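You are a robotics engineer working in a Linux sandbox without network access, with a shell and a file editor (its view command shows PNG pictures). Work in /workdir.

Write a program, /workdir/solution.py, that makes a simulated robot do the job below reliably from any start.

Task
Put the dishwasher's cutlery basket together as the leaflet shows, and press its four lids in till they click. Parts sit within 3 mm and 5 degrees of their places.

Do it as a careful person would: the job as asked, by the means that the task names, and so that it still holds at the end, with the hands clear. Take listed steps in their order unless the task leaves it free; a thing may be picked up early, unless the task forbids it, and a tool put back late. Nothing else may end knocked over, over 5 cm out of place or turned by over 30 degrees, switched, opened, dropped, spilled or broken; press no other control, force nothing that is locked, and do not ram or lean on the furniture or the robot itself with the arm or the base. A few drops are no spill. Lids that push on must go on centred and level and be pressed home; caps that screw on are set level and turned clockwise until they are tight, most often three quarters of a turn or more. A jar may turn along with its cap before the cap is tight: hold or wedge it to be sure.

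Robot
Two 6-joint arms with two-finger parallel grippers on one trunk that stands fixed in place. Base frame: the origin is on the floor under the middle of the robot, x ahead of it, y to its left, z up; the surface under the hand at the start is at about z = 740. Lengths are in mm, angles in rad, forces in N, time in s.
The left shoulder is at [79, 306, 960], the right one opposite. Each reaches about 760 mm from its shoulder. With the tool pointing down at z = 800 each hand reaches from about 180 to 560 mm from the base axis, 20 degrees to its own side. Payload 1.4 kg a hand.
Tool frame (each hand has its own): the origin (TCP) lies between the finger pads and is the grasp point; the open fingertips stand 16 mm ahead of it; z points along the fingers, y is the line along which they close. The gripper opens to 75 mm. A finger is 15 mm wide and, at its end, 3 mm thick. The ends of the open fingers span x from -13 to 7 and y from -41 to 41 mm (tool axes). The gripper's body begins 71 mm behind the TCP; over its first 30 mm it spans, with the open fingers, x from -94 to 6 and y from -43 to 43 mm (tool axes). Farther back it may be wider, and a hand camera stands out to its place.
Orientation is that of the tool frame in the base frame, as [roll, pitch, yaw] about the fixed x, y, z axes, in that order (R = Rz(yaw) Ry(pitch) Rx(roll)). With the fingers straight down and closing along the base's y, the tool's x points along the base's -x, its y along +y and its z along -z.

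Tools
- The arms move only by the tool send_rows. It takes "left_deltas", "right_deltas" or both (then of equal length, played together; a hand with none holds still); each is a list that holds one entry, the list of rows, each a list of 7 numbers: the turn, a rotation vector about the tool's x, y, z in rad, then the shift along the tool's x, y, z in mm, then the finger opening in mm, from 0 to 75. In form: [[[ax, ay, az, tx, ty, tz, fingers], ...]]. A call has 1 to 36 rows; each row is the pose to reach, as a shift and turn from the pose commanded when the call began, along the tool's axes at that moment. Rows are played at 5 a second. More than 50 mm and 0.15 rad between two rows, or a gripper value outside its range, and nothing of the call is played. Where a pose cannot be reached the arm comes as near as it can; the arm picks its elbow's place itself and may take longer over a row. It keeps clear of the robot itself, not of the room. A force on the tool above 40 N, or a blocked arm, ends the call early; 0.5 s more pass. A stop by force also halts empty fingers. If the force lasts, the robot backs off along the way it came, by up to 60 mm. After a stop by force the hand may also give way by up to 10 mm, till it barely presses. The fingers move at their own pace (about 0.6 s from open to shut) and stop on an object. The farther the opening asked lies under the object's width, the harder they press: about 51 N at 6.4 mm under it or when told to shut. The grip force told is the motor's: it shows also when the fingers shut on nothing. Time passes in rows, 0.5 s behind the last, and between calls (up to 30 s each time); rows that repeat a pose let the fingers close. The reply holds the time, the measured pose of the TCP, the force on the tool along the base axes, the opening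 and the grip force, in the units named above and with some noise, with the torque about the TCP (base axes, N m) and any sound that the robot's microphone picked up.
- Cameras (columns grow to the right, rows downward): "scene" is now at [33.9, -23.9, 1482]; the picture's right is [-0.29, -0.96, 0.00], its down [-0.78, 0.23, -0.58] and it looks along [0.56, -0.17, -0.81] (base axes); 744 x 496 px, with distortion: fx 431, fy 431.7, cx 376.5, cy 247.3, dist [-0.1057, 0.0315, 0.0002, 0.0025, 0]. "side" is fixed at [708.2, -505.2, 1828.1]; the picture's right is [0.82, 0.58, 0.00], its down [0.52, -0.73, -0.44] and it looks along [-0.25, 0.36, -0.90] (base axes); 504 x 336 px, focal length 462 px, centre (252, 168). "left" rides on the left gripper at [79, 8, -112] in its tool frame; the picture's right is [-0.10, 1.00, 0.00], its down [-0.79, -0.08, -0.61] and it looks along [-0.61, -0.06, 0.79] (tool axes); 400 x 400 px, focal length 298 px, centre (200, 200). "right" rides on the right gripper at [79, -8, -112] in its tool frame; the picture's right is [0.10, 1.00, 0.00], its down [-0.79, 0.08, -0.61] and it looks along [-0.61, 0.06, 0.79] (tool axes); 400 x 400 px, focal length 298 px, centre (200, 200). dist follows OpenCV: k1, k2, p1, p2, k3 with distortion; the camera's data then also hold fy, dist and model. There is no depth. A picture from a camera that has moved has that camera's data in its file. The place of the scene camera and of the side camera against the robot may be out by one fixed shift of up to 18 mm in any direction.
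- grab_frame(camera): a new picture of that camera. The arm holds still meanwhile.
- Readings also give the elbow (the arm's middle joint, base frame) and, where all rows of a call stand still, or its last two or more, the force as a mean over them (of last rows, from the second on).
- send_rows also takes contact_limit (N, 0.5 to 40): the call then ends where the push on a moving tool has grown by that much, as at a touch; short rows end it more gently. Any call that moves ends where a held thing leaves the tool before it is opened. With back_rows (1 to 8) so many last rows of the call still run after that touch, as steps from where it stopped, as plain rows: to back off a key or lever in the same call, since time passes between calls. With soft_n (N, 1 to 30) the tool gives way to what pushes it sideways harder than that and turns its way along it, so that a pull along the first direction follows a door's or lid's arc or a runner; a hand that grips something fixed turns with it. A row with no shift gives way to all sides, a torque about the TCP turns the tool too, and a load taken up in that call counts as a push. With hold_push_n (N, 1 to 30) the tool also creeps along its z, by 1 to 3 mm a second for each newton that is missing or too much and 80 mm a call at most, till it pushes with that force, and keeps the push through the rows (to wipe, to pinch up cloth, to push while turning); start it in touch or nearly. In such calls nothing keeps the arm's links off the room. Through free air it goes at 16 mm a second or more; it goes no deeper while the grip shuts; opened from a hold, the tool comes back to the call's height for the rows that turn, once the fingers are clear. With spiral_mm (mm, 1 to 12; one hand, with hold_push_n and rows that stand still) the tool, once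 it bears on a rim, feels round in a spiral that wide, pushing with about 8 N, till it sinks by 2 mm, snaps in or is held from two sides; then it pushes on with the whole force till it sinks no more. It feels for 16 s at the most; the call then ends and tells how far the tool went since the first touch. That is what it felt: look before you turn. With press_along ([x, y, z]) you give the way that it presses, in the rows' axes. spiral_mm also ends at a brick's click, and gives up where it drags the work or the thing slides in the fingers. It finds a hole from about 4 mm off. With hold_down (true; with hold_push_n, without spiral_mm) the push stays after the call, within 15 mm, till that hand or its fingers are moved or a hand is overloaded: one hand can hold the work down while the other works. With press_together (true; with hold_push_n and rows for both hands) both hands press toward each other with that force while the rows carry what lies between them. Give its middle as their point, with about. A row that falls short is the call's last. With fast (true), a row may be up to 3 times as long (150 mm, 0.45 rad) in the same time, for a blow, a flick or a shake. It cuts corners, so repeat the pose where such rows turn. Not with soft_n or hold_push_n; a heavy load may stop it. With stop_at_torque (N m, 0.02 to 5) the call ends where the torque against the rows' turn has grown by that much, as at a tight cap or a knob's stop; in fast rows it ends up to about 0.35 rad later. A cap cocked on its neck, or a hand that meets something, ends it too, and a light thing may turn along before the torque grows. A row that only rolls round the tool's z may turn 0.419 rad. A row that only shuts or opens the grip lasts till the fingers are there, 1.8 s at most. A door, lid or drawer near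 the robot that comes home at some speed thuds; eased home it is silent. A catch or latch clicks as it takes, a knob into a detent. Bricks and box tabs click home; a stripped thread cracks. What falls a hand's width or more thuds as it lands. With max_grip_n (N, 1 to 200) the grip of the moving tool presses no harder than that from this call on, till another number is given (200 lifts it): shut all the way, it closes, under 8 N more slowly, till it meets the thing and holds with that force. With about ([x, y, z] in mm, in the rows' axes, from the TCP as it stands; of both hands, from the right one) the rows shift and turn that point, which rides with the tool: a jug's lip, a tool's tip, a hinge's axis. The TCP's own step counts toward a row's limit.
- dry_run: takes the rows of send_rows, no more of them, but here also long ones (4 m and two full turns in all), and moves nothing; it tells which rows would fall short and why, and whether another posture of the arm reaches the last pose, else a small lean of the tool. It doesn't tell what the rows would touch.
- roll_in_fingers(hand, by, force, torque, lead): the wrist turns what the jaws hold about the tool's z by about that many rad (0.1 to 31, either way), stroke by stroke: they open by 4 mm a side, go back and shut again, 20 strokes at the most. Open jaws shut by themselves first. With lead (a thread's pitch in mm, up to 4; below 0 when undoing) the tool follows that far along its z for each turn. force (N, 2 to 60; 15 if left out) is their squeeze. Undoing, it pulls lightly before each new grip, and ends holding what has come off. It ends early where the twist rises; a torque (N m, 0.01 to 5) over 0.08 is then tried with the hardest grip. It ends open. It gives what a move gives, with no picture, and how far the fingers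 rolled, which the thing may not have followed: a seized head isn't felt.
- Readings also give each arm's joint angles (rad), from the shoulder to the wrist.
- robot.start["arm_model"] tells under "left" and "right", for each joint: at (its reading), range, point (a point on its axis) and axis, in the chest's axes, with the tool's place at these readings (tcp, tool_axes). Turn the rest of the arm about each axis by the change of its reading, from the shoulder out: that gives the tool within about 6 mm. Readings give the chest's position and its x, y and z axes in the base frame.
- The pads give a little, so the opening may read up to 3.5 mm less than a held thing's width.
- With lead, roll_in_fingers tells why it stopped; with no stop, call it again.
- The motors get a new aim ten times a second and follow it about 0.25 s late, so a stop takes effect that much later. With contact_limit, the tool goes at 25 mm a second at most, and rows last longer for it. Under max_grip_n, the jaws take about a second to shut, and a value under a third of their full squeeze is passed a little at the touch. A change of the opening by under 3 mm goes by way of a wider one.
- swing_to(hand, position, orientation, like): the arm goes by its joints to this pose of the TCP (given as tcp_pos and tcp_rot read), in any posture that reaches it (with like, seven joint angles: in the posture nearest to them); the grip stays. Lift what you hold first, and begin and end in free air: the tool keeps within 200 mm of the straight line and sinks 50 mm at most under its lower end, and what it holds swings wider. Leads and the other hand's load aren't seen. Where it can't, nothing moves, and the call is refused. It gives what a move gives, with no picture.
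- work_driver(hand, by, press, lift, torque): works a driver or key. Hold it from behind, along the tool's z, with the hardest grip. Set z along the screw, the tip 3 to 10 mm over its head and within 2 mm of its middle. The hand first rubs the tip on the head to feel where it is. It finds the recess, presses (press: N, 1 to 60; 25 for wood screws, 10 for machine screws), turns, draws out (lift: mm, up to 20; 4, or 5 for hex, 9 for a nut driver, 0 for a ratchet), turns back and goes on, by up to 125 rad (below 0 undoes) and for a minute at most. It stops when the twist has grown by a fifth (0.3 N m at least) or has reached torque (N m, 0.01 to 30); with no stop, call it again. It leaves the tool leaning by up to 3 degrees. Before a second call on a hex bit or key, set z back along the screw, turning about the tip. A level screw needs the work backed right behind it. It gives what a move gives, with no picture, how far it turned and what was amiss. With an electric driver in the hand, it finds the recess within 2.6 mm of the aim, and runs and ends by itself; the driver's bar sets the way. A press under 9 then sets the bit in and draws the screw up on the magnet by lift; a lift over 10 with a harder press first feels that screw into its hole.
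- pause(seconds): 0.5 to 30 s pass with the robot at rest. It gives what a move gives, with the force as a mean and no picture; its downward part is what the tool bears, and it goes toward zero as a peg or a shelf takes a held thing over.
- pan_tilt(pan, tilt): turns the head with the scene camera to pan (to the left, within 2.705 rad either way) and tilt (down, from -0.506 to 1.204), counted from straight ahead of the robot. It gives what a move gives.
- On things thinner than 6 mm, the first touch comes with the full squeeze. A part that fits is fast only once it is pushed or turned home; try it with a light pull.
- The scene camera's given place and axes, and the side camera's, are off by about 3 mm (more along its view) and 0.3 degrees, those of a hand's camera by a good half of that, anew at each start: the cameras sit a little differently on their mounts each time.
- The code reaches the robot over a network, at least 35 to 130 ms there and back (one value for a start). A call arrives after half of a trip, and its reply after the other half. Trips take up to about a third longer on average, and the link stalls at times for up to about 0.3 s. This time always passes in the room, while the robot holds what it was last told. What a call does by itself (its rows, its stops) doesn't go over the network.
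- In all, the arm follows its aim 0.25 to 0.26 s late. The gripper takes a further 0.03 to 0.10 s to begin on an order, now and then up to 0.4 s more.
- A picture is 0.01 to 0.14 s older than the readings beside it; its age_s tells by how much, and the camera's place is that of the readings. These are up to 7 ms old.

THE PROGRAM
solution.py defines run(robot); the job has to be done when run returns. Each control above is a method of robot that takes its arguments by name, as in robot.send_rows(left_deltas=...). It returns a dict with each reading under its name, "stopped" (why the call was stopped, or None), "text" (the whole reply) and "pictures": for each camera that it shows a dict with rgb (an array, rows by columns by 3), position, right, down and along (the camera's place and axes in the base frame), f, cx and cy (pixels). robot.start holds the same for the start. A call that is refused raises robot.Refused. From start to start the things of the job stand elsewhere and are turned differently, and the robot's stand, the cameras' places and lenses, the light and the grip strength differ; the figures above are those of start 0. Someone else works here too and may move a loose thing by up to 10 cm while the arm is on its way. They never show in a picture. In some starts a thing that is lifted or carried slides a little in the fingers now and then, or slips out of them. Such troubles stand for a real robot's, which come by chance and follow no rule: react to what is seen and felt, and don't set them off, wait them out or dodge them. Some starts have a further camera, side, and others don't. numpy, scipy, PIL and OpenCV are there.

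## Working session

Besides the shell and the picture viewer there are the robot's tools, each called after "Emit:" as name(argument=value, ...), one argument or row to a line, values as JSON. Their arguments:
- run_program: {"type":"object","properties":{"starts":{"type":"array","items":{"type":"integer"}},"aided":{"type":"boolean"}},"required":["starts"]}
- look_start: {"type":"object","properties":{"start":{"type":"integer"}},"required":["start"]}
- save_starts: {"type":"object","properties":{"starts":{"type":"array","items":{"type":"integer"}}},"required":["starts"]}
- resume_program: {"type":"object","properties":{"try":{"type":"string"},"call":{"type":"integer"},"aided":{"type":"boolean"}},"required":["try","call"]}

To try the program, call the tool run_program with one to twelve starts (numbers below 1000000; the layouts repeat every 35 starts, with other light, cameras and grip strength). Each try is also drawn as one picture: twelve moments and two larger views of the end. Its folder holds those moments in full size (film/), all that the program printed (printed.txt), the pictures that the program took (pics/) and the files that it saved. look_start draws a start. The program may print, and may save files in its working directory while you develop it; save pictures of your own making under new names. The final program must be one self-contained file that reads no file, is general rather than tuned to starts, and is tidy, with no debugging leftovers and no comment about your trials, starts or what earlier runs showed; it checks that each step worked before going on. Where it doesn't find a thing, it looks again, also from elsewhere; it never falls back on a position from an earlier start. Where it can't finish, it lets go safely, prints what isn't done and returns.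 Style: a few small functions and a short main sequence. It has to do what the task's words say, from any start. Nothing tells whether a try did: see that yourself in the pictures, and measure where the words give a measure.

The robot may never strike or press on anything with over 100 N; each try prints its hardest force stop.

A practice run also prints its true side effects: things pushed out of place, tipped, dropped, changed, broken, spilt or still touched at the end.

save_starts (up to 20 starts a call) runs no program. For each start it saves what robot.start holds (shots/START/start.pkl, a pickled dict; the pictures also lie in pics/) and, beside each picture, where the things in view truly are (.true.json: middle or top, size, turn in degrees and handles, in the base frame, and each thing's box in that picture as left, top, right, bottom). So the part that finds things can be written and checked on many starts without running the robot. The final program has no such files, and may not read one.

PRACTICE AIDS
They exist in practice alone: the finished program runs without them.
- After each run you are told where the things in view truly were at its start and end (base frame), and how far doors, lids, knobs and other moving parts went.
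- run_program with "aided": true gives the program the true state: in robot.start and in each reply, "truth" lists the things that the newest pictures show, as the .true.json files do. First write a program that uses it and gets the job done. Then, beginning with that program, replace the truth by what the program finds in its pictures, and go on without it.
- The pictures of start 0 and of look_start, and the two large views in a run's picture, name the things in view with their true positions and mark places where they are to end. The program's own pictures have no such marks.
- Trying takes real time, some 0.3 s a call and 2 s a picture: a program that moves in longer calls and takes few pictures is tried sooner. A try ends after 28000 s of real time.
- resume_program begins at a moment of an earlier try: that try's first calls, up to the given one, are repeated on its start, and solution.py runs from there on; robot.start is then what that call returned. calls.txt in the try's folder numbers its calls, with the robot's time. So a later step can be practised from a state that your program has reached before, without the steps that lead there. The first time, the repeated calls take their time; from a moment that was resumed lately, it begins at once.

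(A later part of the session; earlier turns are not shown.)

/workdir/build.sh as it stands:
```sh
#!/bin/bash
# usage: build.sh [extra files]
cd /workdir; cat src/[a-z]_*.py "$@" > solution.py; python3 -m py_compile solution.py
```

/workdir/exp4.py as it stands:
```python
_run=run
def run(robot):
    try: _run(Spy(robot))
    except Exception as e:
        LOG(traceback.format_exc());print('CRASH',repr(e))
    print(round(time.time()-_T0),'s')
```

```bash
cd /workdir && cat src/g_job.py src/h_main.py
```

```text
# ---------------------------------------------------------------- planning

OPEN = 22.0
RIM = 95.0
LOOSE_LID = pinch(0, 0, 11.5, 90, range(0, 31, 5))
Part = collections.namedtuple('Part', 'kind thing seat pose')  # a loose lid, or a plate in a seat of a thing, at a pose on that thing


def cornered(kind, seat, inward, z, tilt=1):
    """A part's pose over its seat, tilted so that a corner on the camera's side leads; that corner is z above the rim."""
    side, raised = (np.array([-np.sign(inv(seat)[0, 3]), -1, 0]), (5, 7)) if kind is LID else (np.array([-1, 0, 0]), (11, 0))
    corner, slope = side * kind.half, tilt * side[:2] * raised / (2 * kind.half[:2])
    return seat @ shift(*corner - side * inward + (0, 0, RIM - seat[2, 3] + z)) @ twist([-slope[1], slope[0], 0, 0, 0, 0]) @ shift(*-corner)


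def hover(kind, seat, z=None):
    """Where a part waits over its seat; a lid keeps wide of the handle's bar."""
    if kind is LID:
        return shift(y=10 * np.sign(seat[1, 3])) @ cornered(kind, seat, 0, z or 44)
    return cornered(kind, seat, 0, 14)


def stations(kind, seat):
    """The poses of a part on its way into a seat that try the arm's reach the most."""
    return np.array([seat, cornered(kind, seat, 0, 0, 0), hover(kind, seat)])


def lifted(poses):
    return poses[..., None, :, :] @ shift(z=np.array([0, 50]))


def room(arm, ways, grips):
    """For each way (a row of a part's poses) and each grip, the least room that is left in the joints."""
    return arm.solve(ways[..., None, :, :] @ grips)[1].min(-2)


def graspable(cell, thing, tool):
    """Whether the open hand can come down to a pose at a thing."""
    points = apply(shift(z=np.array([0, 20, 45])) @ tool, hand(OPEN))
    return cell.clearance(points, [thing]).min() > 7 and (thing.kind is LID or cell.clearance(points).min() > 3)


def supply(cell, kind):
    """The parts of a kind that are still to be put in, each both ways round."""
    lying = [(thing, None, np.eye(4)) for thing in cell.all(kind)]
    standing = [(t, i, t.kind.seats[i][1]) for t in cell.things if t.kind is not BASKET for i in t.filled if t.kind.seats[i][0] is kind]
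    return [Part(kind, thing, seat, way) for thing, seat, pose in lying + standing for way in both_ways(pose)]


def empty_seats(cell, kind):
    return [(i, way) for i, (k, pose) in enumerate(BASKET.seats) if k is kind and i not in cell.basket.filled for way in both_ways(pose)]


def plans(cell, parts, grips, ways, merit=0):
    """Carries of one of the parts along one of the ways, the easiest first: arm, part, grip, the way's index."""
    sources = np.array([part.thing.pose() @ part.pose for part in parts])
    rooms = np.array([np.minimum(room(arm, lifted(sources), grips)[:, None], room(arm, ways, grips)) for arm in cell.arms])
    merit = np.minimum(rooms, .3) + (merit - apart(sources[:, None], ways[:, 0])[0] / 3000)[..., None]
    can_take = functools.cache(lambda part, grip: graspable(cell, parts[part].thing, sources[part] @ grips[grip]))
    for arm, part, way, grip in np.argwhere(rooms > .05)[np.argsort(-merit[rooms > .05])]:
        if can_take(part, grip) and cell.clearance(apply(ways[way, 0] @ grips[grip], hand(14.0)), cell.all(LID)) > 4:
            LOG('plan', cell.arms[arm].name, parts[part].kind.name, parts[part].seat, 'grip', grip, 'room', rooms[arm, part, way, grip].round(2))  #DBG
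            yield cell.arms[arm], parts[part], grips[grip], way


def seat_ways(cell, kind):
    return cell.basket.pose() @ np.array([stations(kind, seat) for _, seat in empty_seats(cell, kind)])


def seating_plan(cell, parts):
    """The easiest way to bring one of some like parts to an empty seat: arm, part, grip, way; or None."""
    return next(plans(cell, parts, parts[0].kind.grips, seat_ways(cell, parts[0].kind)), None)


def seat_for(cell, arm):
    """The empty seat that is easiest to reach with a part as it is held; or None."""
    ways, grip = seat_ways(cell, arm.load.kind), arm.load.grip
    rooms = room(arm, ways, grip[None])[:, 0] - (cell.clearance(apply(ways[:, 0] @ grip, hand(14.0)), cell.all(LID)) < 2)
    return empty_seats(cell, arm.load.kind)[np.argmax(rooms)] if rooms.max() > .02 else None


def seat_room(arm, places, index, grips):
    """For poses of the basket, the room in the joints with the best of some grips at one seat."""
    kind, seat = BASKET.seats[index]
    solids = shape_of(BASKET, frozenset(range(4 * (kind is LID)))).solids
    return np.max([room(arm, places[..., None, :, :] @ stations(kind, way), grips[gap(apply(way @ grips, hand(14.0)), solids) > 4]).max(-1, initial=-1)
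                   for way in both_ways(seat)], 0)


def holds(cell, arm, kind):
    """The grips with which an arm can take every plate of a kind; a lid can be laid ready for any grip."""
    if kind is LID:
        return LID.grips
    rooms = room(arm, lifted(np.array([part.thing.pose() @ part.pose for part in supply(cell, kind)])), kind.grips)
    return kind.grips[np.maximum(rooms[::2], rooms[1::2]).min(0) > .06]


def ease(cell, places):
    """For poses of the basket, the room in the joints at the hardest of its empty seats."""
    return np.min([np.max([seat_room(arm, places, i, holds(cell, arm, kind)) for arm in cell.arms], 0)
                   for i, (kind, _) in enumerate(BASKET.seats) if i not in cell.basket.filled], 0)


def grid(area, step, degrees):
    x, y, yaw = np.meshgrid(*(np.arange(*span, step) for span in area.T), np.arange(0, 180, degrees) * DEG)
    return (shift(x, y, TABLE) @ turn('z', yaw)).reshape(-1, 4, 4)


def footprint(kind, places):
    return apply(places, shape_of(kind).skin[shape_of(kind).skin[:, 2] == 0])


def inside(area, kind, places):
    corners = apply(places, kind.half * [(1, 1, 0), (1, -1, 0), (-1, 1, 0), (-1, -1, 0)])[..., :2]
    return ((corners > area[0]) & (corners < area[1])).all((-1, -2))


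def spacing(kind, places, other, poses):
    """For each of the places of one kind, the gap between its outline and those of another kind at some poses."""
    block = np.array([[-other.half, other.half]])
    return np.min([gap(apply(inv(pose), footprint(kind, places)), block) for pose in poses], 0)


# ---------------------------------------------------------------- picking and placing

def grasp(cell, arm, thing, pose, grip, width):
    """Shuts the fingers on a part at a pose on a thing; gives the grip that came about."""
    def goal(z):
        return shift(z=z) @ thing.pose() @ pose @ grip
    cell.park(cell.other(arm))
    arm.opening = OPEN
    cell.travel(arm, *[goal(z) for z in (100, 70) if arm.solve(goal(z))[1] > .05][:1], goal(45))
    cell.confirm(arm, thing)
    arm.settle(goal(22))
    cell.confirm(arm, thing)
    arm.line(goal(0), step=5)
    if apart(arm.pose(), goal(0))[0] > 5:
        cell.lose(thing)
    arm.settle(goal(0), 1.2, 5)
    miss = untwist(inv(goal(0)) @ arm.pose())
    arm.fingers(0.0)
    arm.clicked = False
    LOG('grasp', thing.kind.name, 'miss', miss * ([57] * 3 + [1] * 3), 'after', untwist(inv(goal(0)) @ arm.pose()) * ([57] * 3 + [1] * 3), 'width', arm.width)  #DBG
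    if not width - 2 < arm.width < width + 4:
        cell.lose(thing)
    return grip @ twist(miss * (0, 1, 0, 1, 0, 1))


def take(cell, arm, part, grip):
    arm.load = Load(arm, part, grasp(cell, arm, part.thing, part.pose, grip, part.kind.width))
    if part.seat is None:
        cell.things.remove(part.thing)
    else:
        part.thing.filled -= {part.seat}
    arm.rise(105)


def release(arm):
    arm.load = None
    arm.fingers(arm.width + 8)
    arm.rise(45)


def free_spots(cell, lid, way):
    """Places for a lid, each both ways round, that are off the way that the basket is to go; and the room about them."""
    spots = grid(cell.area, 12, 30)
    spots = spots[inside(cell.area, LID, spots)]
    free = np.min([spacing(LID, spots, BASKET, way[-1:]) - 20]
                  + [spacing(LID, spots, t.kind, [t.pose()]) - 8 * (t.kind is not LID) for t in cell.things if t is not lid], 0)
    spots, free = spots[free > 9], free[free > 9]
    off_way = spacing(LID, spots, BASKET, way[::-2]) > 12
    if not off_way.any():
        raise Trouble('there is no free spot for a lid')
    return both_ways(spots[off_way]), np.repeat(np.minimum(free[off_way], 40), 2)


def lay_down(cell, arm, spot):
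    lid = arm.load.part.thing
    cell.travel(arm, spot @ shift(z=50) @ arm.load.grip)
    gauge(cell, arm)
    arm.settle(spot @ shift(z=10) @ arm.load.grip, 2)
    arm.line(spot @ shift(z=-2) @ arm.load.grip, step=4, push=0)
    LOG('aside', fmt(spot), fmt(arm.load.pose()))  #DBG
    lid.put(spot, resting(2, 3))
    cell.things.append(lid)
    release(arm)
    cell.confirm(arm, lid)


def set_aside(cell, lid, way):
    """Lays a lid where it is easy to take for an empty seat, off the way (a row of poses) that the basket is to go."""
    spots, free = free_spots(cell, lid, way)
    later = np.max([np.minimum(room(arm, lifted(spots), grip[None])[:, 0], max(seat_room(arm, way[-1], i, grip[None]) for i, _ in empty_seats(cell, LID)))
                    for arm in cell.arms for grip in LID.grips], 0)
    merit = 2 * np.repeat(np.minimum(np.maximum(later[::2], later[1::2]), .2), 2) + free / 200

    def lying(place):
        return [Part(LID, lid, None, pose) for pose in both_ways(inv(lid.pose()) @ place)]
    ready = functools.cache(lambda i: seating_plan(cell, lying(spots[2 * i])))
    for arm, part, grip, index in plans(cell, lying(lid.pose()), LOOSE_LID, lifted(spots), merit):
        if len(way) > 1 or ready(index // 2):
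            take(cell, arm, part, grip)
            return lay_down(cell, arm, spots[index])
    raise Trouble('a lid is out of reach')


def put_back(cell, arm):
    """Lays a held lid on a free spot, or stands a held plate where it came from."""
    kind, thing, seat, pose = arm.load.part
    if kind is LID:
        spots, free = free_spots(cell, thing, cell.basket.pose()[None])
        return lay_down(cell, arm, spots[np.argmax(np.minimum(room(arm, lifted(spots), arm.load.grip[None])[:, 0], .2) + free / 400)])
    cell.travel(arm, thing.pose() @ pose @ shift(z=95) @ arm.load.grip)
    gauge(cell, arm)
    arm.line(thing.pose() @ pose @ shift(z=22) @ arm.load.grip)
    lower(cell, arm, thing, pose)
    thing.filled |= {seat}
    release(arm)


def drag_plan(cell):
    """The best way for the basket to a place where all its empty seats are in reach: its poses, arm, grip, lids in the way."""
    basket, best = cell.basket, []
    places = grid(np.array([(370, -160), (540, 120)]), 15, 15)
    places = both_ways(places[inside(cell.area, BASKET, places)])
    places = places[apart(basket.pose(), places)[1] <= 90]
    mm, degrees = apart(basket.pose(), places)
    rooms = ease(cell, places)
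    cost = mm + degrees - 400 * np.minimum(rooms, .2) + 1000 * (rooms < .08)
    stands = [t for t in cell.things if t.kind in (RACK, STAND)]
    grips = (both_ways(np.eye(4))[:, None] @ BASKET.grips).reshape(-1, 4, 4)
    grips = grips[[graspable(cell, basket, basket.pose() @ grip) for grip in grips]]
    for i in np.argsort(cost):
        if best and cost[i] > best[0][0] or rooms[i] < .08:
            break
        way = between(basket.pose(), places[i], 15)
        gaps = np.min([spacing(t.kind, t.pose(), BASKET, way[len(way) // 3:]) - 12 * (t.kind is RACK) - 18 * (t.kind is STAND) for t in stands])
        if gaps < 8:
            continue
        lids = [lid for lid in cell.all(LID) if spacing(LID, lid.pose(), BASKET, way) < 10 or spacing(LID, lid.pose(), BASKET, way[-1:]) < 30]
        options = [(spare, arm, grip) for arm in cell.arms for spare, grip in zip(room(arm, lifted(way), grips).min(0), grips)]
        for spare, arm, grip in sorted(options, key=lambda option: -option[0]):
            if spare > .05 and cell.clearance(apply(way @ grip, hand(OPEN)), [basket] + lids).min() > 10:
                best = sorted(best + [(cost[i] + 70 * len(lids) - 3 * min(gaps - 30, 0), way, arm, grip, lids)], key=lambda p: p[0])
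                break
    return best[0][1:] if best else None


def draw_basket(cell, way, arm, grip, lids):
    """Clears the basket's way of lids and draws it along by its wall."""
    basket = cell.basket
    LOG('drag', arm.name, fmt(basket.pose()), '->', fmt(way[-1]), 'lids', len(lids), 'ease', ease(cell, way[-1:]))  #DBG
    for lid in lids:
        set_aside(cell, lid, way)
    grip = grasp(cell, arm, basket, np.eye(4), grip, BASKET.width)
    arm.line(*(shift(z=2) @ way @ grip), way[-1] @ grip, step=10, push=0)
    arm.line(way[-1] @ grip, push=0)
    basket.put(upright(arm.pose() @ inv(grip)), resting(3, 5))
    release(arm)
    cell.confirm(arm, basket)


# ---------------------------------------------------------------- putting a part in

def advance(arm, *goals, step=4, push=0):
    """Moves the held part through some poses; gives by how much its highest corner stayed above the last."""
    corners = arm.load.kind.half * [(1, 1, 0), (1, -1, 0), (-1, 1, 0), (-1, -1, 0)]
    arm.line(*(goal @ arm.load.grip for goal in goals), step=step, push=push)
    short = (apply(arm.load.pose(), corners) - apply(goals[-1], corners))[:, 2].max()
    LOG('   advance', 'push', round(push, 1), 'short', short.round(1), 'err', untwist(inv(goals[-1]) @ arm.load.pose()) * ([57] * 3 + [1] * 3), 'z', (arm.load.pose()[2, 3] - TABLE).round(1))  #DBG
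    return short


def enter(cell, arm, seat, aside):
    """Brings one corner of the part in first, lays it against the wall and lets the rest down."""
    kind, basket = arm.load.kind, cell.basket
    inset = np.array([2.5, 1.5, 0])

    def at(inward, z, tilt=1):
        return basket.pose() @ cornered(kind, seat, inward, z, tilt) @ shift(y=aside)
    if kind is LID:
        arm.line(basket.pose() @ hover(kind, seat, 8) @ arm.load.grip)
    arm.settle(at(inset, 5) @ arm.load.grip, 1.5)
    cell.confirm(arm, basket)
    arm.settle(at(inset, 3) @ arm.load.grip)
    cell.belief.loosen(basket.row, resting(1, 2))
    for goals in ([at(inset, -4)], [at(-1.5, -4), at(-1.2, -4.5, 0)]):
        if advance(arm, *goals) > 2 and all(advance(arm, goals[-1], push=push) > 2 for push in (.7, 1.4)):
            return False
    return True


def lower(cell, arm, thing, seat):
    """Lets a plate down in short steps. Where it catches, it is eased back, aimed anew and tried a little to one side."""
    def height():
        return (inv(thing.pose() @ seat) @ arm.load.pose())[2, 3]
    for aside in (0, 0, 1.2, -1.2, 2.2, -2.2):
        cell.belief.loosen(thing.row, resting(1, 2))
        cell.confirm(arm, thing)
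        place, push = thing.pose() @ seat @ shift(y=aside), 0
        advance(arm, place @ shift(z=height()))
        while push < 3 and (start := height()) > 1.5:
            short = advance(arm, place @ shift(z=max(start - (6 if start > 76 or push > 1 else 10), -1.5)), step=5, push=push)
            push = np.clip(push + .3 * short, 0, 2.9) if start - height() > 2 else push + 1.4
        if height() < 6:
            return True
        advance(arm, place @ shift(z=height() + 5))
    return False


def click(cell, arm, seat):
    """Presses a lid straight down, harder each time, till it clicks."""
    place = cell.basket.pose() @ seat
    for push in (0, 5, 10, 15, 20, 25):
        if not arm.clicked:
            advance(arm, place, push=push)
    advance(arm, place, push=1)
    return arm.clicked


def gauge(cell, arm, view=None):
    """Measures how a part lies in the fingers now: a lid by the hand's own camera, a plate broadside by the other hand's."""
    load, helper = arm.load, cell.other(arm)
    cell.belief.loosen(load.row, doubt([.1, 4, .1], [2.5, .1, 3]))
    if load.kind is LID:
        cell.see(view or arm.look(), load, 4)
    else:
        for distance in (280, 350):
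            if view := cell.glance(helper, apply(load.pose(), (0, 0, 10)), distance, load.pose()[:3, 1]):
                study(cell, [view], BENCH)
                if cell.see(view, load, 4):
                    break
        cell.park(helper)
    LOG('gauge', cell.belief.x[load.row] * ([57] * 3 + [1] * 3), 'width', arm.width)  #DBG


def withdraw(arm, basket, seat):
    kind, place = arm.load.kind, basket.pose() @ seat
    clear = place @ shift(z=max((inv(place) @ arm.load.pose())[2, 3], RIM + 8 - seat[2, 3]))
    arm.line(*(pose @ arm.load.grip for pose in (clear, basket.pose() @ hover(kind, seat, 8), basket.pose() @ hover(kind, seat))), push=0)
    arm.belief.loosen(basket.row, resting(2, 5))


def insert(cell, arm, index, seat):
    """One try at putting the held part into a seat of the basket."""
    load, basket, home = arm.load, cell.basket, False
    cell.travel(arm, basket.pose() @ hover(load.kind, seat) @ load.grip)
    gauge(cell, arm, cell.confirm(arm, basket))
    load.tries += 1
    try:
        home = (enter(cell, arm, seat, (0, 0, 1, -1)[load.tries - 1])
                and (click(cell, arm, seat) if load.kind is LID else lower(cell, arm, basket, seat)))
    finally:
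        if not home and arm.width > EMPTY:
            LOG('RETRY')  #DBG
            withdraw(arm, basket, seat)
    if home:
        basket.filled |= {index}
        LOG('===== done', load.kind.name, index)  #DBG
        release(arm)
        cell.belief.loosen(basket.row, resting(1, 3))
        cell.confirm(arm, basket)


# ---------------------------------------------------------------- the job

def still_due(cell):
    """The kinds of the parts that the basket still lacks, in the leaflet's order."""
    basket = next(thing for thing in cell.things + cell.missing if thing.kind is BASKET)
    return [kind for index, (kind, _) in enumerate(BASKET.seats) if index not in basket.filled]


def fetch(cell, kind):
    """Takes the next part up, or first brings the basket or a lid to where the arms can work with it."""
    parts, basket = supply(cell, kind), cell.basket.pose()[None]
    if not parts:
        raise Trouble(f'no {kind.name} is left to take')
    if ease(cell, basket)[0] < .07 and (plan := drag_plan(cell)):
        draw_basket(cell, *plan)
    elif plan := seating_plan(cell, parts):
        take(cell, *plan[:3])
    elif kind is LID:
        set_aside(cell, parts[0].thing, basket)
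    else:
        raise Trouble(f'no hand can bring a {kind.name} to its seat')


def step(cell):
    """Does whatever is due next."""
    arm = next((arm for arm in cell.arms if arm.load), None)
    if cell.missing:
        survey(cell)
    elif arm is None:
        fetch(cell, still_due(cell)[0])
    elif arm.load.tries < 4 and (seat := seat_for(cell, arm)):
        insert(cell, arm, *seat)
    else:
        put_back(cell, arm)


def back_off(cell):
    """After a mishap: notes what has slipped out, lets go of what is held by mistake and lifts the hands clear."""
    for arm in cell.arms:
        if arm.load and arm.width < EMPTY:
            if arm.load.kind is LID:
                arm.load.part.thing.put(upright(arm.load.pose()), resting(10, 30))
                cell.missing.append(arm.load.part.thing)
            arm.load = None
        if not arm.load and arm.width > EMPTY and not arm.opening:
            arm.fingers(OPEN)
        height = (arm.load or arm).pose()[2, 3] - TABLE
        if height < 150:
            arm.rise(160 - height)


def finish(cell):
    """Leaves both hands empty and clear."""
    for arm in cell.arms:
        with contextlib.suppress(Trouble):
            if arm.load and not cell.missing:
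                put_back(cell, arm)
        with contextlib.suppress(Trouble):
            if arm.load:
                arm.line(shift(z=TABLE + 3 - arm.load.pose()[2, 3]) @ arm.pose(), push=0)
                release(arm)
            cell.park(arm)


def run(robot):
    cell, troubles = Cell(robot), 0
    for _ in range(80):
        if troubles > 12 or not still_due(cell):
            break
        try:
            step(cell)
        except (Trouble, robot.Refused) as trouble:
            print('trouble:', trouble)
            LOG('TROUBLE', trouble)  #DBG
            troubles += 1
            with contextlib.suppress(Trouble):
                back_off(cell)
    finish(cell)
    due = still_due(cell)
    print('not put in: ' + ', '.join(kind.name for kind in due) if due else 'the basket is put together')
```

```bash
cd /workdir && cat fake.py fk.sh cl.py lg.sh sv.py core.py; nproc; free -g
```

```text
import os
os.environ['OPENBLAS_NUM_THREADS']='1'
from core import *
import core,sys,json,re
from lay import things
class Fake:
    class Refused(Exception): pass
    def __init__(s,n):
        s.start=pickle.load(open(f'/workdir/shots/{n}/start.pkl','rb'));s.r=dict(s.start);s.rows=0;s.w=3
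    def send_rows(s,**k):
        for key,v in k.items():
            h=key.split('_')[0];row=v[0][-1];s.rows+=len(v[0])
            T=shift(*s.r[h+'_tcp_pos']);T[:3,:3]=Rotation.from_euler('xyz',s.r[h+'_tcp_rot']).as_matrix()
            T=T@twist(row[:6]);s.r[h+'_tcp_pos']=T[:3,3];s.r[h+'_tcp_rot']=Rotation.from_matrix(T[:3,:3]).as_euler('xyz');s.r[h+'_grip_width']=max(row[6],s.w)
        s.r['stopped']=None;s.r["text"]="heard: click";return dict(s.r)
lines=[]
def _log(*a):
    lines.append(" ".join(map(str,a)))
    if len(lines)>9000: raise RuntimeError("loop")
core.LOG=_log;core.print=lambda *a:lines.append('P '+' '.join(map(str,a)))
core.Cell.see=lambda *a:True
core.study=lambda *a:None
core.Arm.look=lambda s:1
_g=core.grasp
def g(cell,arm,thing,pose,grip,width):
    arm.robot.w=width;return _g(cell,arm,thing,pose,grip,width)
core.grasp=g
_Cell=Cell
def setup(n,seed=0):
    robot=Fake(n);cell=_Cell(robot)
    for a in cell.arms: a.follow=(lambda a:lambda path,push=None:a.send(np.clip(path,LOW+.03,HIGH-.03)))(a)
    lay=things(n);tr=lambda n:[true_pose(t) for t in lay if n in t['name']]
    rng=np.random.default_rng(seed*100+n);off=shift(*rng.normal(size=2)*8*(seed>0))
    for t,T in zip(cell.missing,tr('cutlery basket')+[shift(z=-6)@sorted(tr('basket divider'),key=lambda T:T[1,3])[1],shift(z=-6)@tr('basket handle')[0]]+tr('basket lid')): t.put(off@T,resting(1,1))
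    if seed:
        for a in cell.arms: cell.belief.x[a.rows[1]]=rng.normal(size=6)*.03
    cell.things,cell.missing=cell.missing,[]
    pts=np.vstack([footprint(t.kind,t.pose()) for t in cell.things])[:,:2];cell.area=np.array([pts.min(0),pts.max(0)])
    if seed>1:
        t=cell.things[rng.integers(7) if rng.random()<.6 else 0];old=t.pose()
        for _ in range(50):
            a=rng.uniform(0,6.28);T=shift(*rng.uniform(30,100)*np.array([np.cos(a),np.sin(a)]))@old@turn('z',rng.normal()*.2)
            if inside(cell.area+[[-15],[15]],t.kind,T) and min(min(spacing(t.kind,T,o.kind,[o.pose()]),spacing(o.kind,o.pose(),t.kind,[T])) for o in cell.things if o is not t)>15: t.put(T,resting(1,1));lines.append('P moved '+t.kind.name);break
    return robot,cell
if __name__=='__main__':
  seed=int(sys.argv[1])
  for n in (list(map(int,sys.argv[2:])) or range(35)):
    lines.clear();robot,cell=setup(n,seed);t=time.time();core.Cell=lambda r:cell
    try: core.run(robot)
    except Exception as e: print(n,traceback.format_exc()[-600:]);break
    sp=[float(l.split()[-1]) for l in lines if l.startswith('travel')]
    P=[l[2:] for l in lines if l.startswith('P ')];P=sorted(set(P),key=P.index)
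    print(n,[p for p in P if 'together' not in p] or 'ok',f'{time.time()-t:.0f}s',[l.split()[1][0]+' %s,%s,%s>%s,%s,%s n%s e%s'%tuple(re.findall(r'-?[0-9]+[.]?[0-9]*',l)[i].rstrip('.') for i in (0,1,5,6,7,11,12,13)) for l in lines if l.startswith('drag ')],'aside',sum(l.startswith('aside') for l in lines),'rooms',min([float(l.split()[-1]) for l in lines if l.startswith('plan')] or [0]),'spare',min(sp or [0]),flush=True)
    open(f'/tmp/fake{n}.log','w').write('\n'.join(lines))
(python3 fake.py $1 $(seq 0 17) > /tmp/f1 2>&1 & python3 fake.py $1 $(seq 18 34) > /tmp/f2 2>&1; wait; cat /tmp/f1 /tmp/f2 | tr -s ' ' | cut -c1-200)
# cl.py run part_index [n] : compact log of the part's insertion
import sys,re
L=open(f'/workdir/runs/{sys.argv[1]}/log.txt').read().split('=====')
k=int(sys.argv[2]);n=int(sys.argv[3]) if len(sys.argv)>3 else 40
ls=L[k].split('\n');i=max([j for j,l in enumerate(ls) if 'grasp' in l] or [0])
out=[]
for l in ls[i+(int(sys.argv[4]) if len(sys.argv)>4 else 0):]:
    l=re.sub(r'^\[ *\d+ c(\d+)\] *','',l);l=re.sub(r'(-?\d+\.\d\d)',lambda m:'%.1f'%float(m[1]),l);l=re.sub(' +',' ',l).replace('[ ','[').replace(' ]',']').replace('-0.0','0').replace('0.0','0')
    if l.startswith(('travel','Traceback',' ','<')) or not l: continue
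    out.append(l.replace('advance push','p').replace('short','s').replace('err ','').replace('Thing ','').replace('innov ',''))
print('\n'.join(out[:n]))
#!/bin/bash
# lg.sh rundir from-pattern [n lines]
tr -s ' ' < runs/$1/log.txt | sed 's/\[ /[/g; s/ \]/]/g' | cut -c1-140 | awk -v p="$2" '$0~p{f=1} f' | grep -v "File \|~~\|\^^" | head -${3:-50}
# sv.py run n1 n2 ... [k=..] overlay of saved fits
from core import *
import sys,types
def load(run,n):
    d=pickle.load(open(f'/workdir/runs/{run}/s{int(n):03d}.pkl','rb'))
    v=View(dict(rgb=d['rgb'],f=d['focal'],cx=d['centre'][0]+.5,cy=d['centre'][1]+.5),types.SimpleNamespace(q=0,mount=d['mount'],width=d['width']))
    return d,v,shape_of(K[d['kind']],d['filled']),[(shape_of(K[n],f),T) for n,f,T in d['others']]
if __name__=='__main__':
    run=sys.argv[1];ims=[]
    for n in sys.argv[2:]:
        raw=n.endswith('r');d,v,sh,oth=load(run,n.rstrip('r'))
        im=draw(v,[] if raw else [(sh,d['pose'])],k=1.6,others=oth);im=np.ascontiguousarray(im);cv2.putText(im,n,(5,15),0,.5,(255,0,0));ims.append(im)
    while len(ims)%2: ims.append(ims[0]*0)
    save('v/sv.png',np.vstack([np.hstack(ims[i:i+2]) for i in range(0,len(ims),2)]))
import glob
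for f in sorted(glob.glob('/workdir/src/[a-y]_*.py'))+['/workdir/devtools.py']: exec(compile(open(f).read(),f,'exec'))
K={k.name:k for k in (BASKET,RACK,STAND,LID,DIVIDER,HANDLE)}
2
               total        used        free      shared  buff/cache   available
Mem:               3           0           3           0           0           3
Swap:              0           0           0
```

```bash
cd /workdir && ./build.sh devtools.py exp4.py && (nohup bash fk.sh 0 > /tmp/fk0.txt 2>&1 &) ; echo ok
```

```text
ok
```

Emit:
run_program(
  starts=[0,1,2,3,4,5,6,7],
  aided=false,
)

```text
start 0: the program ran to its end; ended at 300 s after 187 calls; force stops 0; side effects: none; picture: runs/023_start0/film.png
truly, at the start (base frame, mm): dishwasher cutlery basket middle [560.0, -107.0, 787.0], turned -95.0 degrees; basket divider middle [535.0, 136.0, 787.0], turned 9.0 degrees; basket divider middle [542.0, 97.0, 787.0], turned 9.0 degrees; basket divider middle [548.0, 57.0, 787.0], turned 9.0 degrees; basket handle middle [528.0, -315.0, 813.0], turned 27.0 degrees; slotted basket lid middle [314.0, 127.0, 751.0], turned -176.0 degrees; slotted basket lid middle [417.0, -120.0, 751.0], turned -117.0 degrees; slotted basket lid middle [350.0, -226.0, 751.0], turned 9.0 degrees; slotted basket lid middle [372.0, -321.0, 751.0], turned 4.0 degrees; gear cover middle [328.0, 451.0, 752.0], turned -90.0 degrees; toothed window arm middle [324.0, 280.0, 746.0], turned -88.0 degrees; bronze foot bearing middle [425.0, 406.0, 746.0], turned -90.0 degrees; thumb nut middle [425.0, 466.0, 747.0], turned -90.0 degrees; toothed window arm middle [408.0, 280.0, 746.0], turned -93.0 degrees; handle stand middle [528.0, -315.0, 751.0], turned 27.0 degrees;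 spacer ring middle [500.0, 261.0, 744.0], turned -90.0 degrees
truly, at the end (base frame, mm): dishwasher cutlery basket middle [423.0, -124.0, 787.0], turned -118.0 degrees; basket divider middle [400.0, -168.0, 785.0], turned -28.0 degrees; basket divider middle [423.0, -124.0, 785.0], turned -28.0 degrees; basket divider middle [446.0, -81.0, 785.0], turned -29.0 degrees; basket handle middle [422.0, -125.0, 811.0], turned 62.0 degrees; slotted basket lid middle [314.0, 127.0, 751.0], turned -176.0 degrees; slotted basket lid middle [344.0, -103.0, 751.0], turned -119.0 degrees; slotted basket lid middle [311.0, -238.0, 751.0], turned 35.0 degrees; slotted basket lid middle [372.0, -321.0, 751.0], turned 4.0 degrees; gear cover middle [328.0, 451.0, 752.0], turned -90.0 degrees; toothed window arm middle [324.0, 280.0, 746.0], turned -88.0 degrees; bronze foot bearing middle [425.0, 406.0, 746.0], turned -90.0 degrees; thumb nut middle [425.0, 466.0, 747.0], turned -90.0 degrees; toothed window arm middle [408.0, 280.0, 746.0], turned -93.0 degrees; gear top plate middle [328.0, 651.0, 748.0], turned -92.0 degrees; handle stand middle [528.0, -314.0, 751.0], turned 26.0 degrees
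trouble: a lid is out of reach
trouble: a lid is out of reach
trouble: a lid is out of reach
trouble: a lid is out of reach
trouble: a lid is out of reach
trouble: a lid is out of reach
trouble: a lid is out of reach
trouble: a lid is out of reach
trouble: a lid is out of reach
trouble: a lid is out of reach
trouble: a lid is out of reach
trouble: a lid is out of reach
trouble: a lid is out of reach
not put in: lid, lid, lid, lid
408 s

start 1: the program ran to its end; ended at 296 s after 182 calls; force stops 0; side effects: none; picture: runs/023_start1/film.png
truly, at the start (base frame, mm): dishwasher cutlery basket middle [430.0, -94.0, 787.0], turned 34.0 degrees; basket divider middle [415.0, 136.0, 787.0], turned 4.0 degrees; basket divider middle [418.0, 96.0, 787.0], turned 4.0 degrees; basket divider middle [421.0, 56.0, 787.0], turned 4.0 degrees; basket handle middle [438.0, -308.0, 813.0], turned 0.0 degrees; slotted basket lid middle [209.0, -135.0, 751.0], turned -16.0 degrees; slotted basket lid middle [231.0, 149.0, 751.0], turned -131.0 degrees; slotted basket lid middle [223.0, 34.0, 751.0], turned 98.0 degrees; slotted basket lid middle [274.0, -276.0, 751.0], turned -119.0 degrees; handle stand middle [438.0, -308.0, 751.0], turned 0.0 degrees; divider stand middle [418.0, 96.0, 751.0], turned 4.0 degrees; spacer ring middle [400.0, 253.0, 744.0], turned -90.0 degrees; bamboo linen tray middle [400.0, -505.0, 762.0], turned -90.0 degrees; track shoe middle [460.0, 253.0, 746.0], turned -90.0 degrees; spacer ring middle [400.0, 311.0, 744.0], turned -90.0 degrees; toothed window arm middle [308.0, 330.0, 746.0], turned -93.0 degrees
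truly, at the end (base frame, mm): dishwasher cutlery basket middle [423.0, -115.0, 787.0], turned 45.0 degrees; basket divider middle [388.0, -149.0, 785.0], turned -45.0 degrees; basket divider middle [423.0, -115.0, 785.0], turned -45.0 degrees; basket divider middle [458.0, -80.0, 785.0], turned -45.0 degrees; basket handle middle [423.0, -114.0, 811.0], turned 45.0 degrees; slotted basket lid middle [209.0, -135.0, 751.0], turned -16.0 degrees; slotted basket lid middle [231.0, 149.0, 751.0], turned -131.0 degrees; slotted basket lid middle [223.0, 34.0, 751.0], turned 98.0 degrees; slotted basket lid middle [274.0, -276.0, 751.0], turned -119.0 degrees; toothed window arm middle [224.0, 330.0, 746.0], turned -88.0 degrees; toothed window arm middle [308.0, 330.0, 746.0], turned -93.0 degrees; gear cover middle [228.0, 501.0, 752.0], turned -90.0 degrees; bronze foot bearing middle [325.0, 456.0, 746.0], turned -90.0 degrees; thumb nut middle [325.0, 516.0, 747.0], turned -90.0 degrees; spacer ring middle [400.0, 311.0, 744.0], turned -90.0 degrees; bamboo linen tray middle [400.0, -505.0, 762.0], turned -90.0 degrees
trouble: a lid is out of reach
trouble: a lid is out of reach
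trouble: a lid is out of reach
trouble: a lid is out of reach
trouble: a lid is out of reach
trouble: a lid is out of reach
trouble: a lid is out of reach
trouble: a lid is out of reach
trouble: a lid is out of reach
trouble: a lid is out of reach
trouble: a lid is out of reach
trouble: a lid is out of reach
trouble: a lid is out of reach
not put in: lid, lid, lid, lid
404 s

start 2: the program ran to its end; ended at 332 s after 206 calls; force stops 0; side effects: none; picture: runs/023_start2/film.png
truly, at the start (base frame, mm): dishwasher cutlery basket middle [498.0, 5.0, 787.0], turned -64.0 degrees; basket divider middle [488.0, 287.0, 787.0], turned -16.0 degrees; basket divider middle [476.0, 249.0, 787.0], turned -16.0 degrees; basket divider middle [465.0, 211.0, 787.0], turned -16.0 degrees; basket handle middle [498.0, -187.0, 813.0], turned 2.0 degrees; slotted basket lid middle [297.0, 210.0, 751.0], turned 18.0 degrees; slotted basket lid middle [269.0, 108.0, 751.0], turned -80.0 degrees; slotted basket lid middle [328.0, -8.0, 751.0], turned 136.0 degrees; slotted basket lid middle [342.0, -132.0, 751.0], turned -100.0 degrees; divider stand middle [476.0, 249.0, 751.0], turned -16.0 degrees; spacer ring middle [450.0, 353.0, 744.0], turned -90.0 degrees; handle stand middle [498.0, -187.0, 751.0], turned 2.0 degrees; track shoe middle [510.0, 353.0, 746.0], turned -90.0 degrees; spacer ring middle [450.0, 411.0, 744.0], turned -90.0 degrees; toothed window arm middle [274.0, 430.0, 746.0], turned -88.0 degrees; toothed window arm middle [358.0, 430.0, 746.0], turned -93.0 degrees
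truly, at the end (base frame, mm): dishwasher cutlery basket middle [491.0, -3.0, 787.0], turned -91.0 degrees; basket divider middle [490.0, -52.0, 785.0], turned -1.0 degrees; basket divider middle [491.0, -3.0, 785.0], turned -1.0 degrees; basket divider middle [492.0, 46.0, 785.0], turned -1.0 degrees; basket handle middle [491.0, -3.0, 811.0], turned 89.0 degrees; slotted basket lid middle [297.0, 210.0, 751.0], turned 18.0 degrees; slotted basket lid middle [269.0, 108.0, 751.0], turned -80.0 degrees; slotted basket lid middle [328.0, -8.0, 751.0], turned 136.0 degrees; slotted basket lid middle [465.0, 49.0, 838.0], turned -91.0 degrees; toothed window arm middle [274.0, 430.0, 746.0], turned -88.0 degrees; toothed window arm middle [358.0, 430.0, 746.0], turned -93.0 degrees; spacer ring middle [450.0, 411.0, 744.0], turned -90.0 degrees; gear cover middle [278.0, 601.0, 752.0], turned -90.0 degrees; bamboo linen tray middle [450.0, -405.0, 762.0], turned -90.0 degrees; spacer ring middle [450.0, 353.0, 744.0], turned -90.0 degrees; thumb nut middle [375.0, 616.0, 747.0], turned -90.0 degrees
trouble: a lid is out of reach
trouble: a lid is out of reach
trouble: a lid is out of reach
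trouble: a lid is out of reach
trouble: a lid is out of reach
trouble: a lid is out of reach
trouble: a lid is out of reach
trouble: a lid is out of reach
trouble: a lid is out of reach
trouble: a lid is out of reach
trouble: a lid is out of reach
trouble: a lid is out of reach
trouble: a lid is out of reach
not put in: lid, lid, lid
440 s

start 3: the program ran to its end; ended at 418 s after 258 calls; force stops 0; side effects: none; picture: runs/023_start3/film.png
truly, at the start (base frame, mm): dishwasher cutlery basket middle [560.0, -35.0, 787.0], turned -89.0 degrees; basket divider middle [541.0, 187.0, 787.0], turned 0.0 degrees; basket divider middle [541.0, 147.0, 787.0], turned 0.0 degrees; basket divider middle [542.0, 107.0, 787.0], turned 0.0 degrees; basket handle middle [545.0, -310.0, 813.0], turned -6.0 degrees; slotted basket lid middle [397.0, 180.0, 751.0], turned 28.0 degrees; slotted basket lid middle [300.0, 26.0, 751.0], turned -88.0 degrees; slotted basket lid middle [423.0, -98.0, 751.0], turned -92.0 degrees; slotted basket lid middle [323.0, -163.0, 751.0], turned -75.0 degrees; gear cover middle [328.0, 501.0, 752.0], turned -90.0 degrees; toothed window arm middle [324.0, 330.0, 746.0], turned -88.0 degrees; bronze foot bearing middle [425.0, 456.0, 746.0], turned -90.0 degrees; toothed window arm middle [408.0, 330.0, 746.0], turned -93.0 degrees; thumb nut middle [425.0, 516.0, 747.0], turned -90.0 degrees; spacer ring middle [500.0, 311.0, 744.0], turned -90.0 degrees; gear top plate middle [328.0, 701.0, 748.0], turned -92.0 degrees
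truly, at the end (base frame, mm): dishwasher cutlery basket middle [468.0, -55.0, 787.0], turned -104.0 degrees; basket divider middle [456.0, -103.0, 785.0], turned -14.0 degrees; basket divider middle [468.0, -55.0, 785.0], turned -14.0 degrees; basket divider middle [480.0, -7.0, 785.0], turned -14.0 degrees; basket handle middle [469.0, -55.0, 811.0], turned 76.0 degrees; slotted basket lid middle [397.0, 180.0, 751.0], turned 28.0 degrees; slotted basket lid middle [300.0, 26.0, 751.0], turned -88.0 degrees; slotted basket lid middle [430.0, -98.0, 838.0], turned -104.0 degrees; slotted basket lid middle [482.0, -111.0, 838.0], turned -104.0 degrees; gear cover middle [328.0, 501.0, 752.0], turned -90.0 degrees; toothed window arm middle [324.0, 330.0, 746.0], turned -88.0 degrees; toothed window arm middle [408.0, 330.0, 746.0], turned -93.0 degrees; bronze foot bearing middle [425.0, 456.0, 746.0], turned -90.0 degrees; thumb nut middle [425.0, 516.0, 747.0], turned -90.0 degrees; bamboo linen tray middle [500.0, -505.0, 762.0], turned -90.0 degrees; spacer ring middle [500.0, 311.0, 744.0], turned -90.0 degrees
trouble: a lid is out of reach
trouble: a lid is out of reach
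trouble: a lid is out of reach
trouble: a lid is out of reach
trouble: a lid is out of reach
trouble: a lid is out of reach
trouble: a lid is out of reach
trouble: a lid is out of reach
trouble: a lid is out of reach
trouble: a lid is out of reach
trouble: a lid is out of reach
trouble: a lid is out of reach
trouble: a lid is out of reach
not put in: lid, lid
541 s

start 4: the program ran to its end; ended at 309 s after 185 calls; force stops 0; side effects: none; picture: runs/023_start4/film.png
truly, at the start (base frame, mm): dishwasher cutlery basket middle [530.0, -61.0, 787.0], turned -89.0 degrees; basket divider middle [512.0, 177.0, 787.0], turned 17.0 degrees; basket divider middle [523.0, 139.0, 787.0], turned 17.0 degrees; basket divider middle [535.0, 101.0, 787.0], turned 17.0 degrees; basket handle middle [561.0, -246.0, 813.0], turned -4.0 degrees; slotted basket lid middle [339.0, 183.0, 751.0], turned 123.0 degrees; slotted basket lid middle [379.0, 33.0, 751.0], turned -54.0 degrees; slotted basket lid middle [345.0, -148.0, 751.0], turned 136.0 degrees; slotted basket lid middle [353.0, -267.0, 751.0], turned 38.0 degrees; gear cover middle [328.0, 501.0, 752.0], turned -90.0 degrees; toothed window arm middle [324.0, 330.0, 746.0], turned -88.0 degrees; bronze foot bearing middle [425.0, 456.0, 746.0], turned -90.0 degrees; toothed window arm middle [408.0, 330.0, 746.0], turned -93.0 degrees; thumb nut middle [425.0, 516.0, 747.0], turned -90.0 degrees; spacer ring middle [500.0, 311.0, 744.0], turned -90.0 degrees; handle stand middle [561.0, -246.0, 751.0], turned -4.0 degrees
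truly, at the end (base frame, mm): dishwasher cutlery basket middle [456.0, -73.0, 787.0], turned -106.0 degrees; basket divider middle [443.0, -120.0, 785.0], turned -16.0 degrees; basket divider middle [456.0, -73.0, 785.0], turned -16.0 degrees; basket divider middle [470.0, -25.0, 785.0], turned -16.0 degrees; basket handle middle [456.0, -72.0, 811.0], turned 74.0 degrees; slotted basket lid middle [339.0, 183.0, 751.0], turned 123.0 degrees; slotted basket lid middle [376.0, 34.0, 751.0], turned -54.0 degrees; slotted basket lid middle [340.0, -151.0, 751.0], turned 131.0 degrees; slotted basket lid middle [353.0, -267.0, 751.0], turned 38.0 degrees; toothed window arm middle [324.0, 330.0, 746.0], turned -88.0 degrees; gear cover middle [328.0, 501.0, 752.0], turned -90.0 degrees; toothed window arm middle [408.0, 330.0, 746.0], turned -93.0 degrees; bronze foot bearing middle [425.0, 456.0, 746.0], turned -90.0 degrees; thumb nut middle [425.0, 516.0, 747.0], turned -90.0 degrees; spacer ring middle [500.0, 311.0, 744.0], turned -90.0 degrees; bamboo linen tray middle [500.0, -505.0, 762.0], turned -90.0 degrees
trouble: a lid is out of reach
trouble: a lid is out of reach
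trouble: a lid is out of reach
trouble: a lid is out of reach
trouble: a lid is out of reach
trouble: a lid is out of reach
trouble: a lid is out of reach
trouble: a lid is out of reach
trouble: a lid is out of reach
trouble: a lid is out of reach
trouble: a lid is out of reach
trouble: a lid is out of reach
trouble: a lid is out of reach
not put in: lid, lid, lid, lid
420 s

start 5: the program ran to its end; ended at 299 s after 189 calls; force stops 0; side effects: none; picture: runs/023_start5/film.png
truly, at the start (base frame, mm): dishwasher cutlery basket middle [565.0, -23.0, 787.0], turned -3.0 degrees; basket divider middle [487.0, 294.0, 787.0], turned -1.0 degrees; basket divider middle [486.0, 254.0, 787.0], turned -1.0 degrees; basket divider middle [485.0, 214.0, 787.0], turned -1.0 degrees; basket handle middle [563.0, -160.0, 813.0], turned -7.0 degrees; slotted basket lid middle [603.0, 128.0, 751.0], turned 31.0 degrees; slotted basket lid middle [444.0, 128.0, 751.0], turned -149.0 degrees; slotted basket lid middle [376.0, 14.0, 751.0], turned -176.0 degrees; slotted basket lid middle [374.0, -134.0, 751.0], turned -104.0 degrees; toothed window arm middle [374.0, 430.0, 746.0], turned -88.0 degrees; gear cover middle [378.0, 601.0, 752.0], turned -90.0 degrees; handle stand middle [563.0, -160.0, 751.0], turned -7.0 degrees; toothed window arm middle [458.0, 430.0, 746.0], turned -93.0 degrees; bronze foot bearing middle [475.0, 556.0, 746.0], turned -90.0 degrees; thumb nut middle [475.0, 616.0, 747.0], turned -90.0 degrees; spacer ring middle [550.0, 411.0, 744.0], turned -90.0 degrees
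truly, at the end (base frame, mm): dishwasher cutlery basket middle [510.0, 31.0, 787.0], turned 75.0 degrees; basket divider middle [497.0, -17.0, 785.0], turned -15.0 degrees; basket divider middle [510.0, 31.0, 785.0], turned -15.0 degrees; basket divider middle [522.0, 78.0, 785.0], turned -15.0 degrees; basket handle middle [510.0, 31.0, 811.0], turned 75.0 degrees; slotted basket lid middle [589.0, 156.0, 751.0], turned 1.0 degrees; slotted basket lid middle [429.0, 129.0, 751.0], turned -144.0 degrees; slotted basket lid middle [376.0, 14.0, 751.0], turned -176.0 degrees; slotted basket lid middle [374.0, -134.0, 751.0], turned -104.0 degrees; toothed window arm middle [374.0, 430.0, 746.0], turned -88.0 degrees; toothed window arm middle [458.0, 430.0, 746.0], turned -93.0 degrees; gear cover middle [378.0, 601.0, 752.0], turned -90.0 degrees; bronze foot bearing middle [475.0, 556.0, 746.0], turned -90.0 degrees; divider stand middle [486.0, 254.0, 751.0], turned -1.0 degrees; bamboo linen tray middle [550.0, -405.0, 762.0], turned -90.0 degrees; spacer ring middle [550.0, 411.0, 744.0], turned -90.0 degrees
trouble: a lid is out of reach
trouble: a lid is out of reach
trouble: a lid is out of reach
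trouble: a lid is out of reach
trouble: a lid is out of reach
trouble: a lid is out of reach
trouble: a lid is out of reach
trouble: a lid is out of reach
trouble: a lid is out of reach
trouble: a lid is out of reach
trouble: a lid is out of reach
trouble: a lid is out of reach
trouble: a lid is out of reach
not put in: lid, lid, lid, lid
401 s

start 6: the program ran to its end; ended at 290 s after 176 calls; force stops 0; side effects: none; picture: runs/023_start6/film.png
truly, at the start (base frame, mm): dishwasher cutlery basket middle [513.0, -12.0, 787.0], turned 93.0 degrees; basket divider middle [523.0, 243.0, 787.0], turned -1.0 degrees; basket divider middle [522.0, 203.0, 787.0], turned -1.0 degrees; basket divider middle [521.0, 163.0, 787.0], turned -1.0 degrees; basket handle middle [429.0, -224.0, 813.0], turned -29.0 degrees; slotted basket lid middle [385.0, 106.0, 751.0], turned -61.0 degrees; slotted basket lid middle [384.0, -52.0, 751.0], turned 73.0 degrees; slotted basket lid middle [279.0, -95.0, 751.0], turned 160.0 degrees; slotted basket lid middle [274.0, -233.0, 751.0], turned 141.0 degrees; toothed window arm middle [274.0, 380.0, 746.0], turned -88.0 degrees; toothed window arm middle [358.0, 380.0, 746.0], turned -93.0 degrees; gear cover middle [278.0, 551.0, 752.0], turned -90.0 degrees; bronze foot bearing middle [375.0, 506.0, 746.0], turned -90.0 degrees; thumb nut middle [375.0, 566.0, 747.0], turned -90.0 degrees; spacer ring middle [450.0, 361.0, 744.0], turned -90.0 degrees; handle stand middle [429.0, -224.0, 751.0], turned -29.0 degrees
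truly, at the end (base frame, mm): dishwasher cutlery basket middle [490.0, -14.0, 787.0], turned 90.0 degrees; basket divider middle [490.0, -64.0, 785.0], turned 0.0 degrees; basket divider middle [490.0, -14.0, 785.0], turned 0.0 degrees; basket divider middle [490.0, 34.0, 785.0], turned 0.0 degrees; basket handle middle [490.0, -15.0, 811.0], turned 90.0 degrees; slotted basket lid middle [385.0, 106.0, 751.0], turned -61.0 degrees; slotted basket lid middle [384.0, -52.0, 751.0], turned 73.0 degrees; slotted basket lid middle [279.0, -95.0, 751.0], turned 160.0 degrees; slotted basket lid middle [274.0, -233.0, 751.0], turned 141.0 degrees; toothed window arm middle [274.0, 380.0, 746.0], turned -88.0 degrees; toothed window arm middle [358.0, 380.0, 746.0], turned -93.0 degrees; gear cover middle [278.0, 551.0, 752.0], turned -90.0 degrees; bronze foot bearing middle [375.0, 506.0, 746.0], turned -90.0 degrees; spacer ring middle [450.0, 361.0, 744.0], turned -90.0 degrees; thumb nut middle [375.0, 566.0, 747.0], turned -90.0 degrees; bamboo linen tray middle [450.0, -455.0, 762.0], turned -90.0 degrees
trouble: a lid is out of reach
trouble: a lid is out of reach
trouble: a lid is out of reach
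trouble: a lid is out of reach
trouble: a lid is out of reach
trouble: a lid is out of reach
trouble: a lid is out of reach
trouble: a lid is out of reach
trouble: a lid is out of reach
trouble: a lid is out of reach
trouble: a lid is out of reach
trouble: a lid is out of reach
trouble: a lid is out of reach
not put in: lid, lid, lid, lid
390 s

start 7: the program ran to its end; ended at 341 s after 209 calls; force stops 0; side effects: none; picture: runs/023_start7/film.png
truly, at the start (base frame, mm): dishwasher cutlery basket middle [507.0, -75.0, 787.0], turned -115.0 degrees; basket divider middle [445.0, 198.0, 787.0], turned 0.0 degrees; basket divider middle [445.0, 158.0, 787.0], turned 0.0 degrees; basket divider middle [445.0, 118.0, 787.0], turned 0.0 degrees; basket handle middle [510.0, -274.0, 813.0], turned -7.0 degrees; slotted basket lid middle [304.0, 161.0, 751.0], turned -10.0 degrees; slotted basket lid middle [342.0, -124.0, 751.0], turned 179.0 degrees; slotted basket lid middle [306.0, 26.0, 751.0], turned 165.0 degrees; slotted basket lid middle [355.0, -288.0, 751.0], turned 83.0 degrees; divider stand middle [445.0, 158.0, 751.0], turned 0.0 degrees; handle stand middle [510.0, -274.0, 751.0], turned -7.0 degrees; spacer ring middle [450.0, 253.0, 744.0], turned -90.0 degrees; bamboo linen tray middle [450.0, -505.0, 762.0], turned -90.0 degrees; toothed window arm middle [274.0, 330.0, 746.0], turned -88.0 degrees; toothed window arm middle [358.0, 330.0, 746.0], turned -93.0 degrees; track shoe middle [510.0, 253.0, 746.0], turned -90.0 degrees
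truly, at the end (base frame, mm): dishwasher cutlery basket middle [455.0, -72.0, 787.0], turned -105.0 degrees; basket divider middle [442.0, -119.0, 785.0], turned -15.0 degrees; basket divider middle [455.0, -72.0, 785.0], turned -15.0 degrees; basket divider middle [467.0, -24.0, 785.0], turned -15.0 degrees; basket handle middle [455.0, -72.0, 811.0], turned 75.0 degrees; slotted basket lid middle [304.0, 161.0, 751.0], turned -10.0 degrees; slotted basket lid middle [333.0, -120.0, 751.0], turned 176.0 degrees; slotted basket lid middle [442.0, -15.0, 838.0], turned -105.0 degrees; slotted basket lid middle [355.0, -288.0, 751.0], turned 83.0 degrees; toothed window arm middle [274.0, 330.0, 746.0], turned -88.0 degrees; gear cover middle [278.0, 501.0, 752.0], turned -90.0 degrees; toothed window arm middle [358.0, 330.0, 746.0], turned -93.0 degrees; bronze foot bearing middle [375.0, 456.0, 746.0], turned -90.0 degrees; thumb nut middle [375.0, 516.0, 747.0], turned -90.0 degrees; spacer ring middle [450.0, 311.0, 744.0], turned -90.0 degrees; bamboo linen tray middle [450.0, -505.0, 762.0], turned -90.0 degrees
trouble: a lid is out of reach
trouble: a lid is out of reach
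trouble: a lid is out of reach
trouble: a lid is out of reach
trouble: a lid is out of reach
trouble: a lid is out of reach
trouble: a lid is out of reach
trouble: a lid is out of reach
trouble: a lid is out of reach
trouble: a lid is out of reach
trouble: a lid is out of reach
trouble: a lid is out of reach
trouble: a lid is out of reach
not put in: lid, lid, lid
446 s
```

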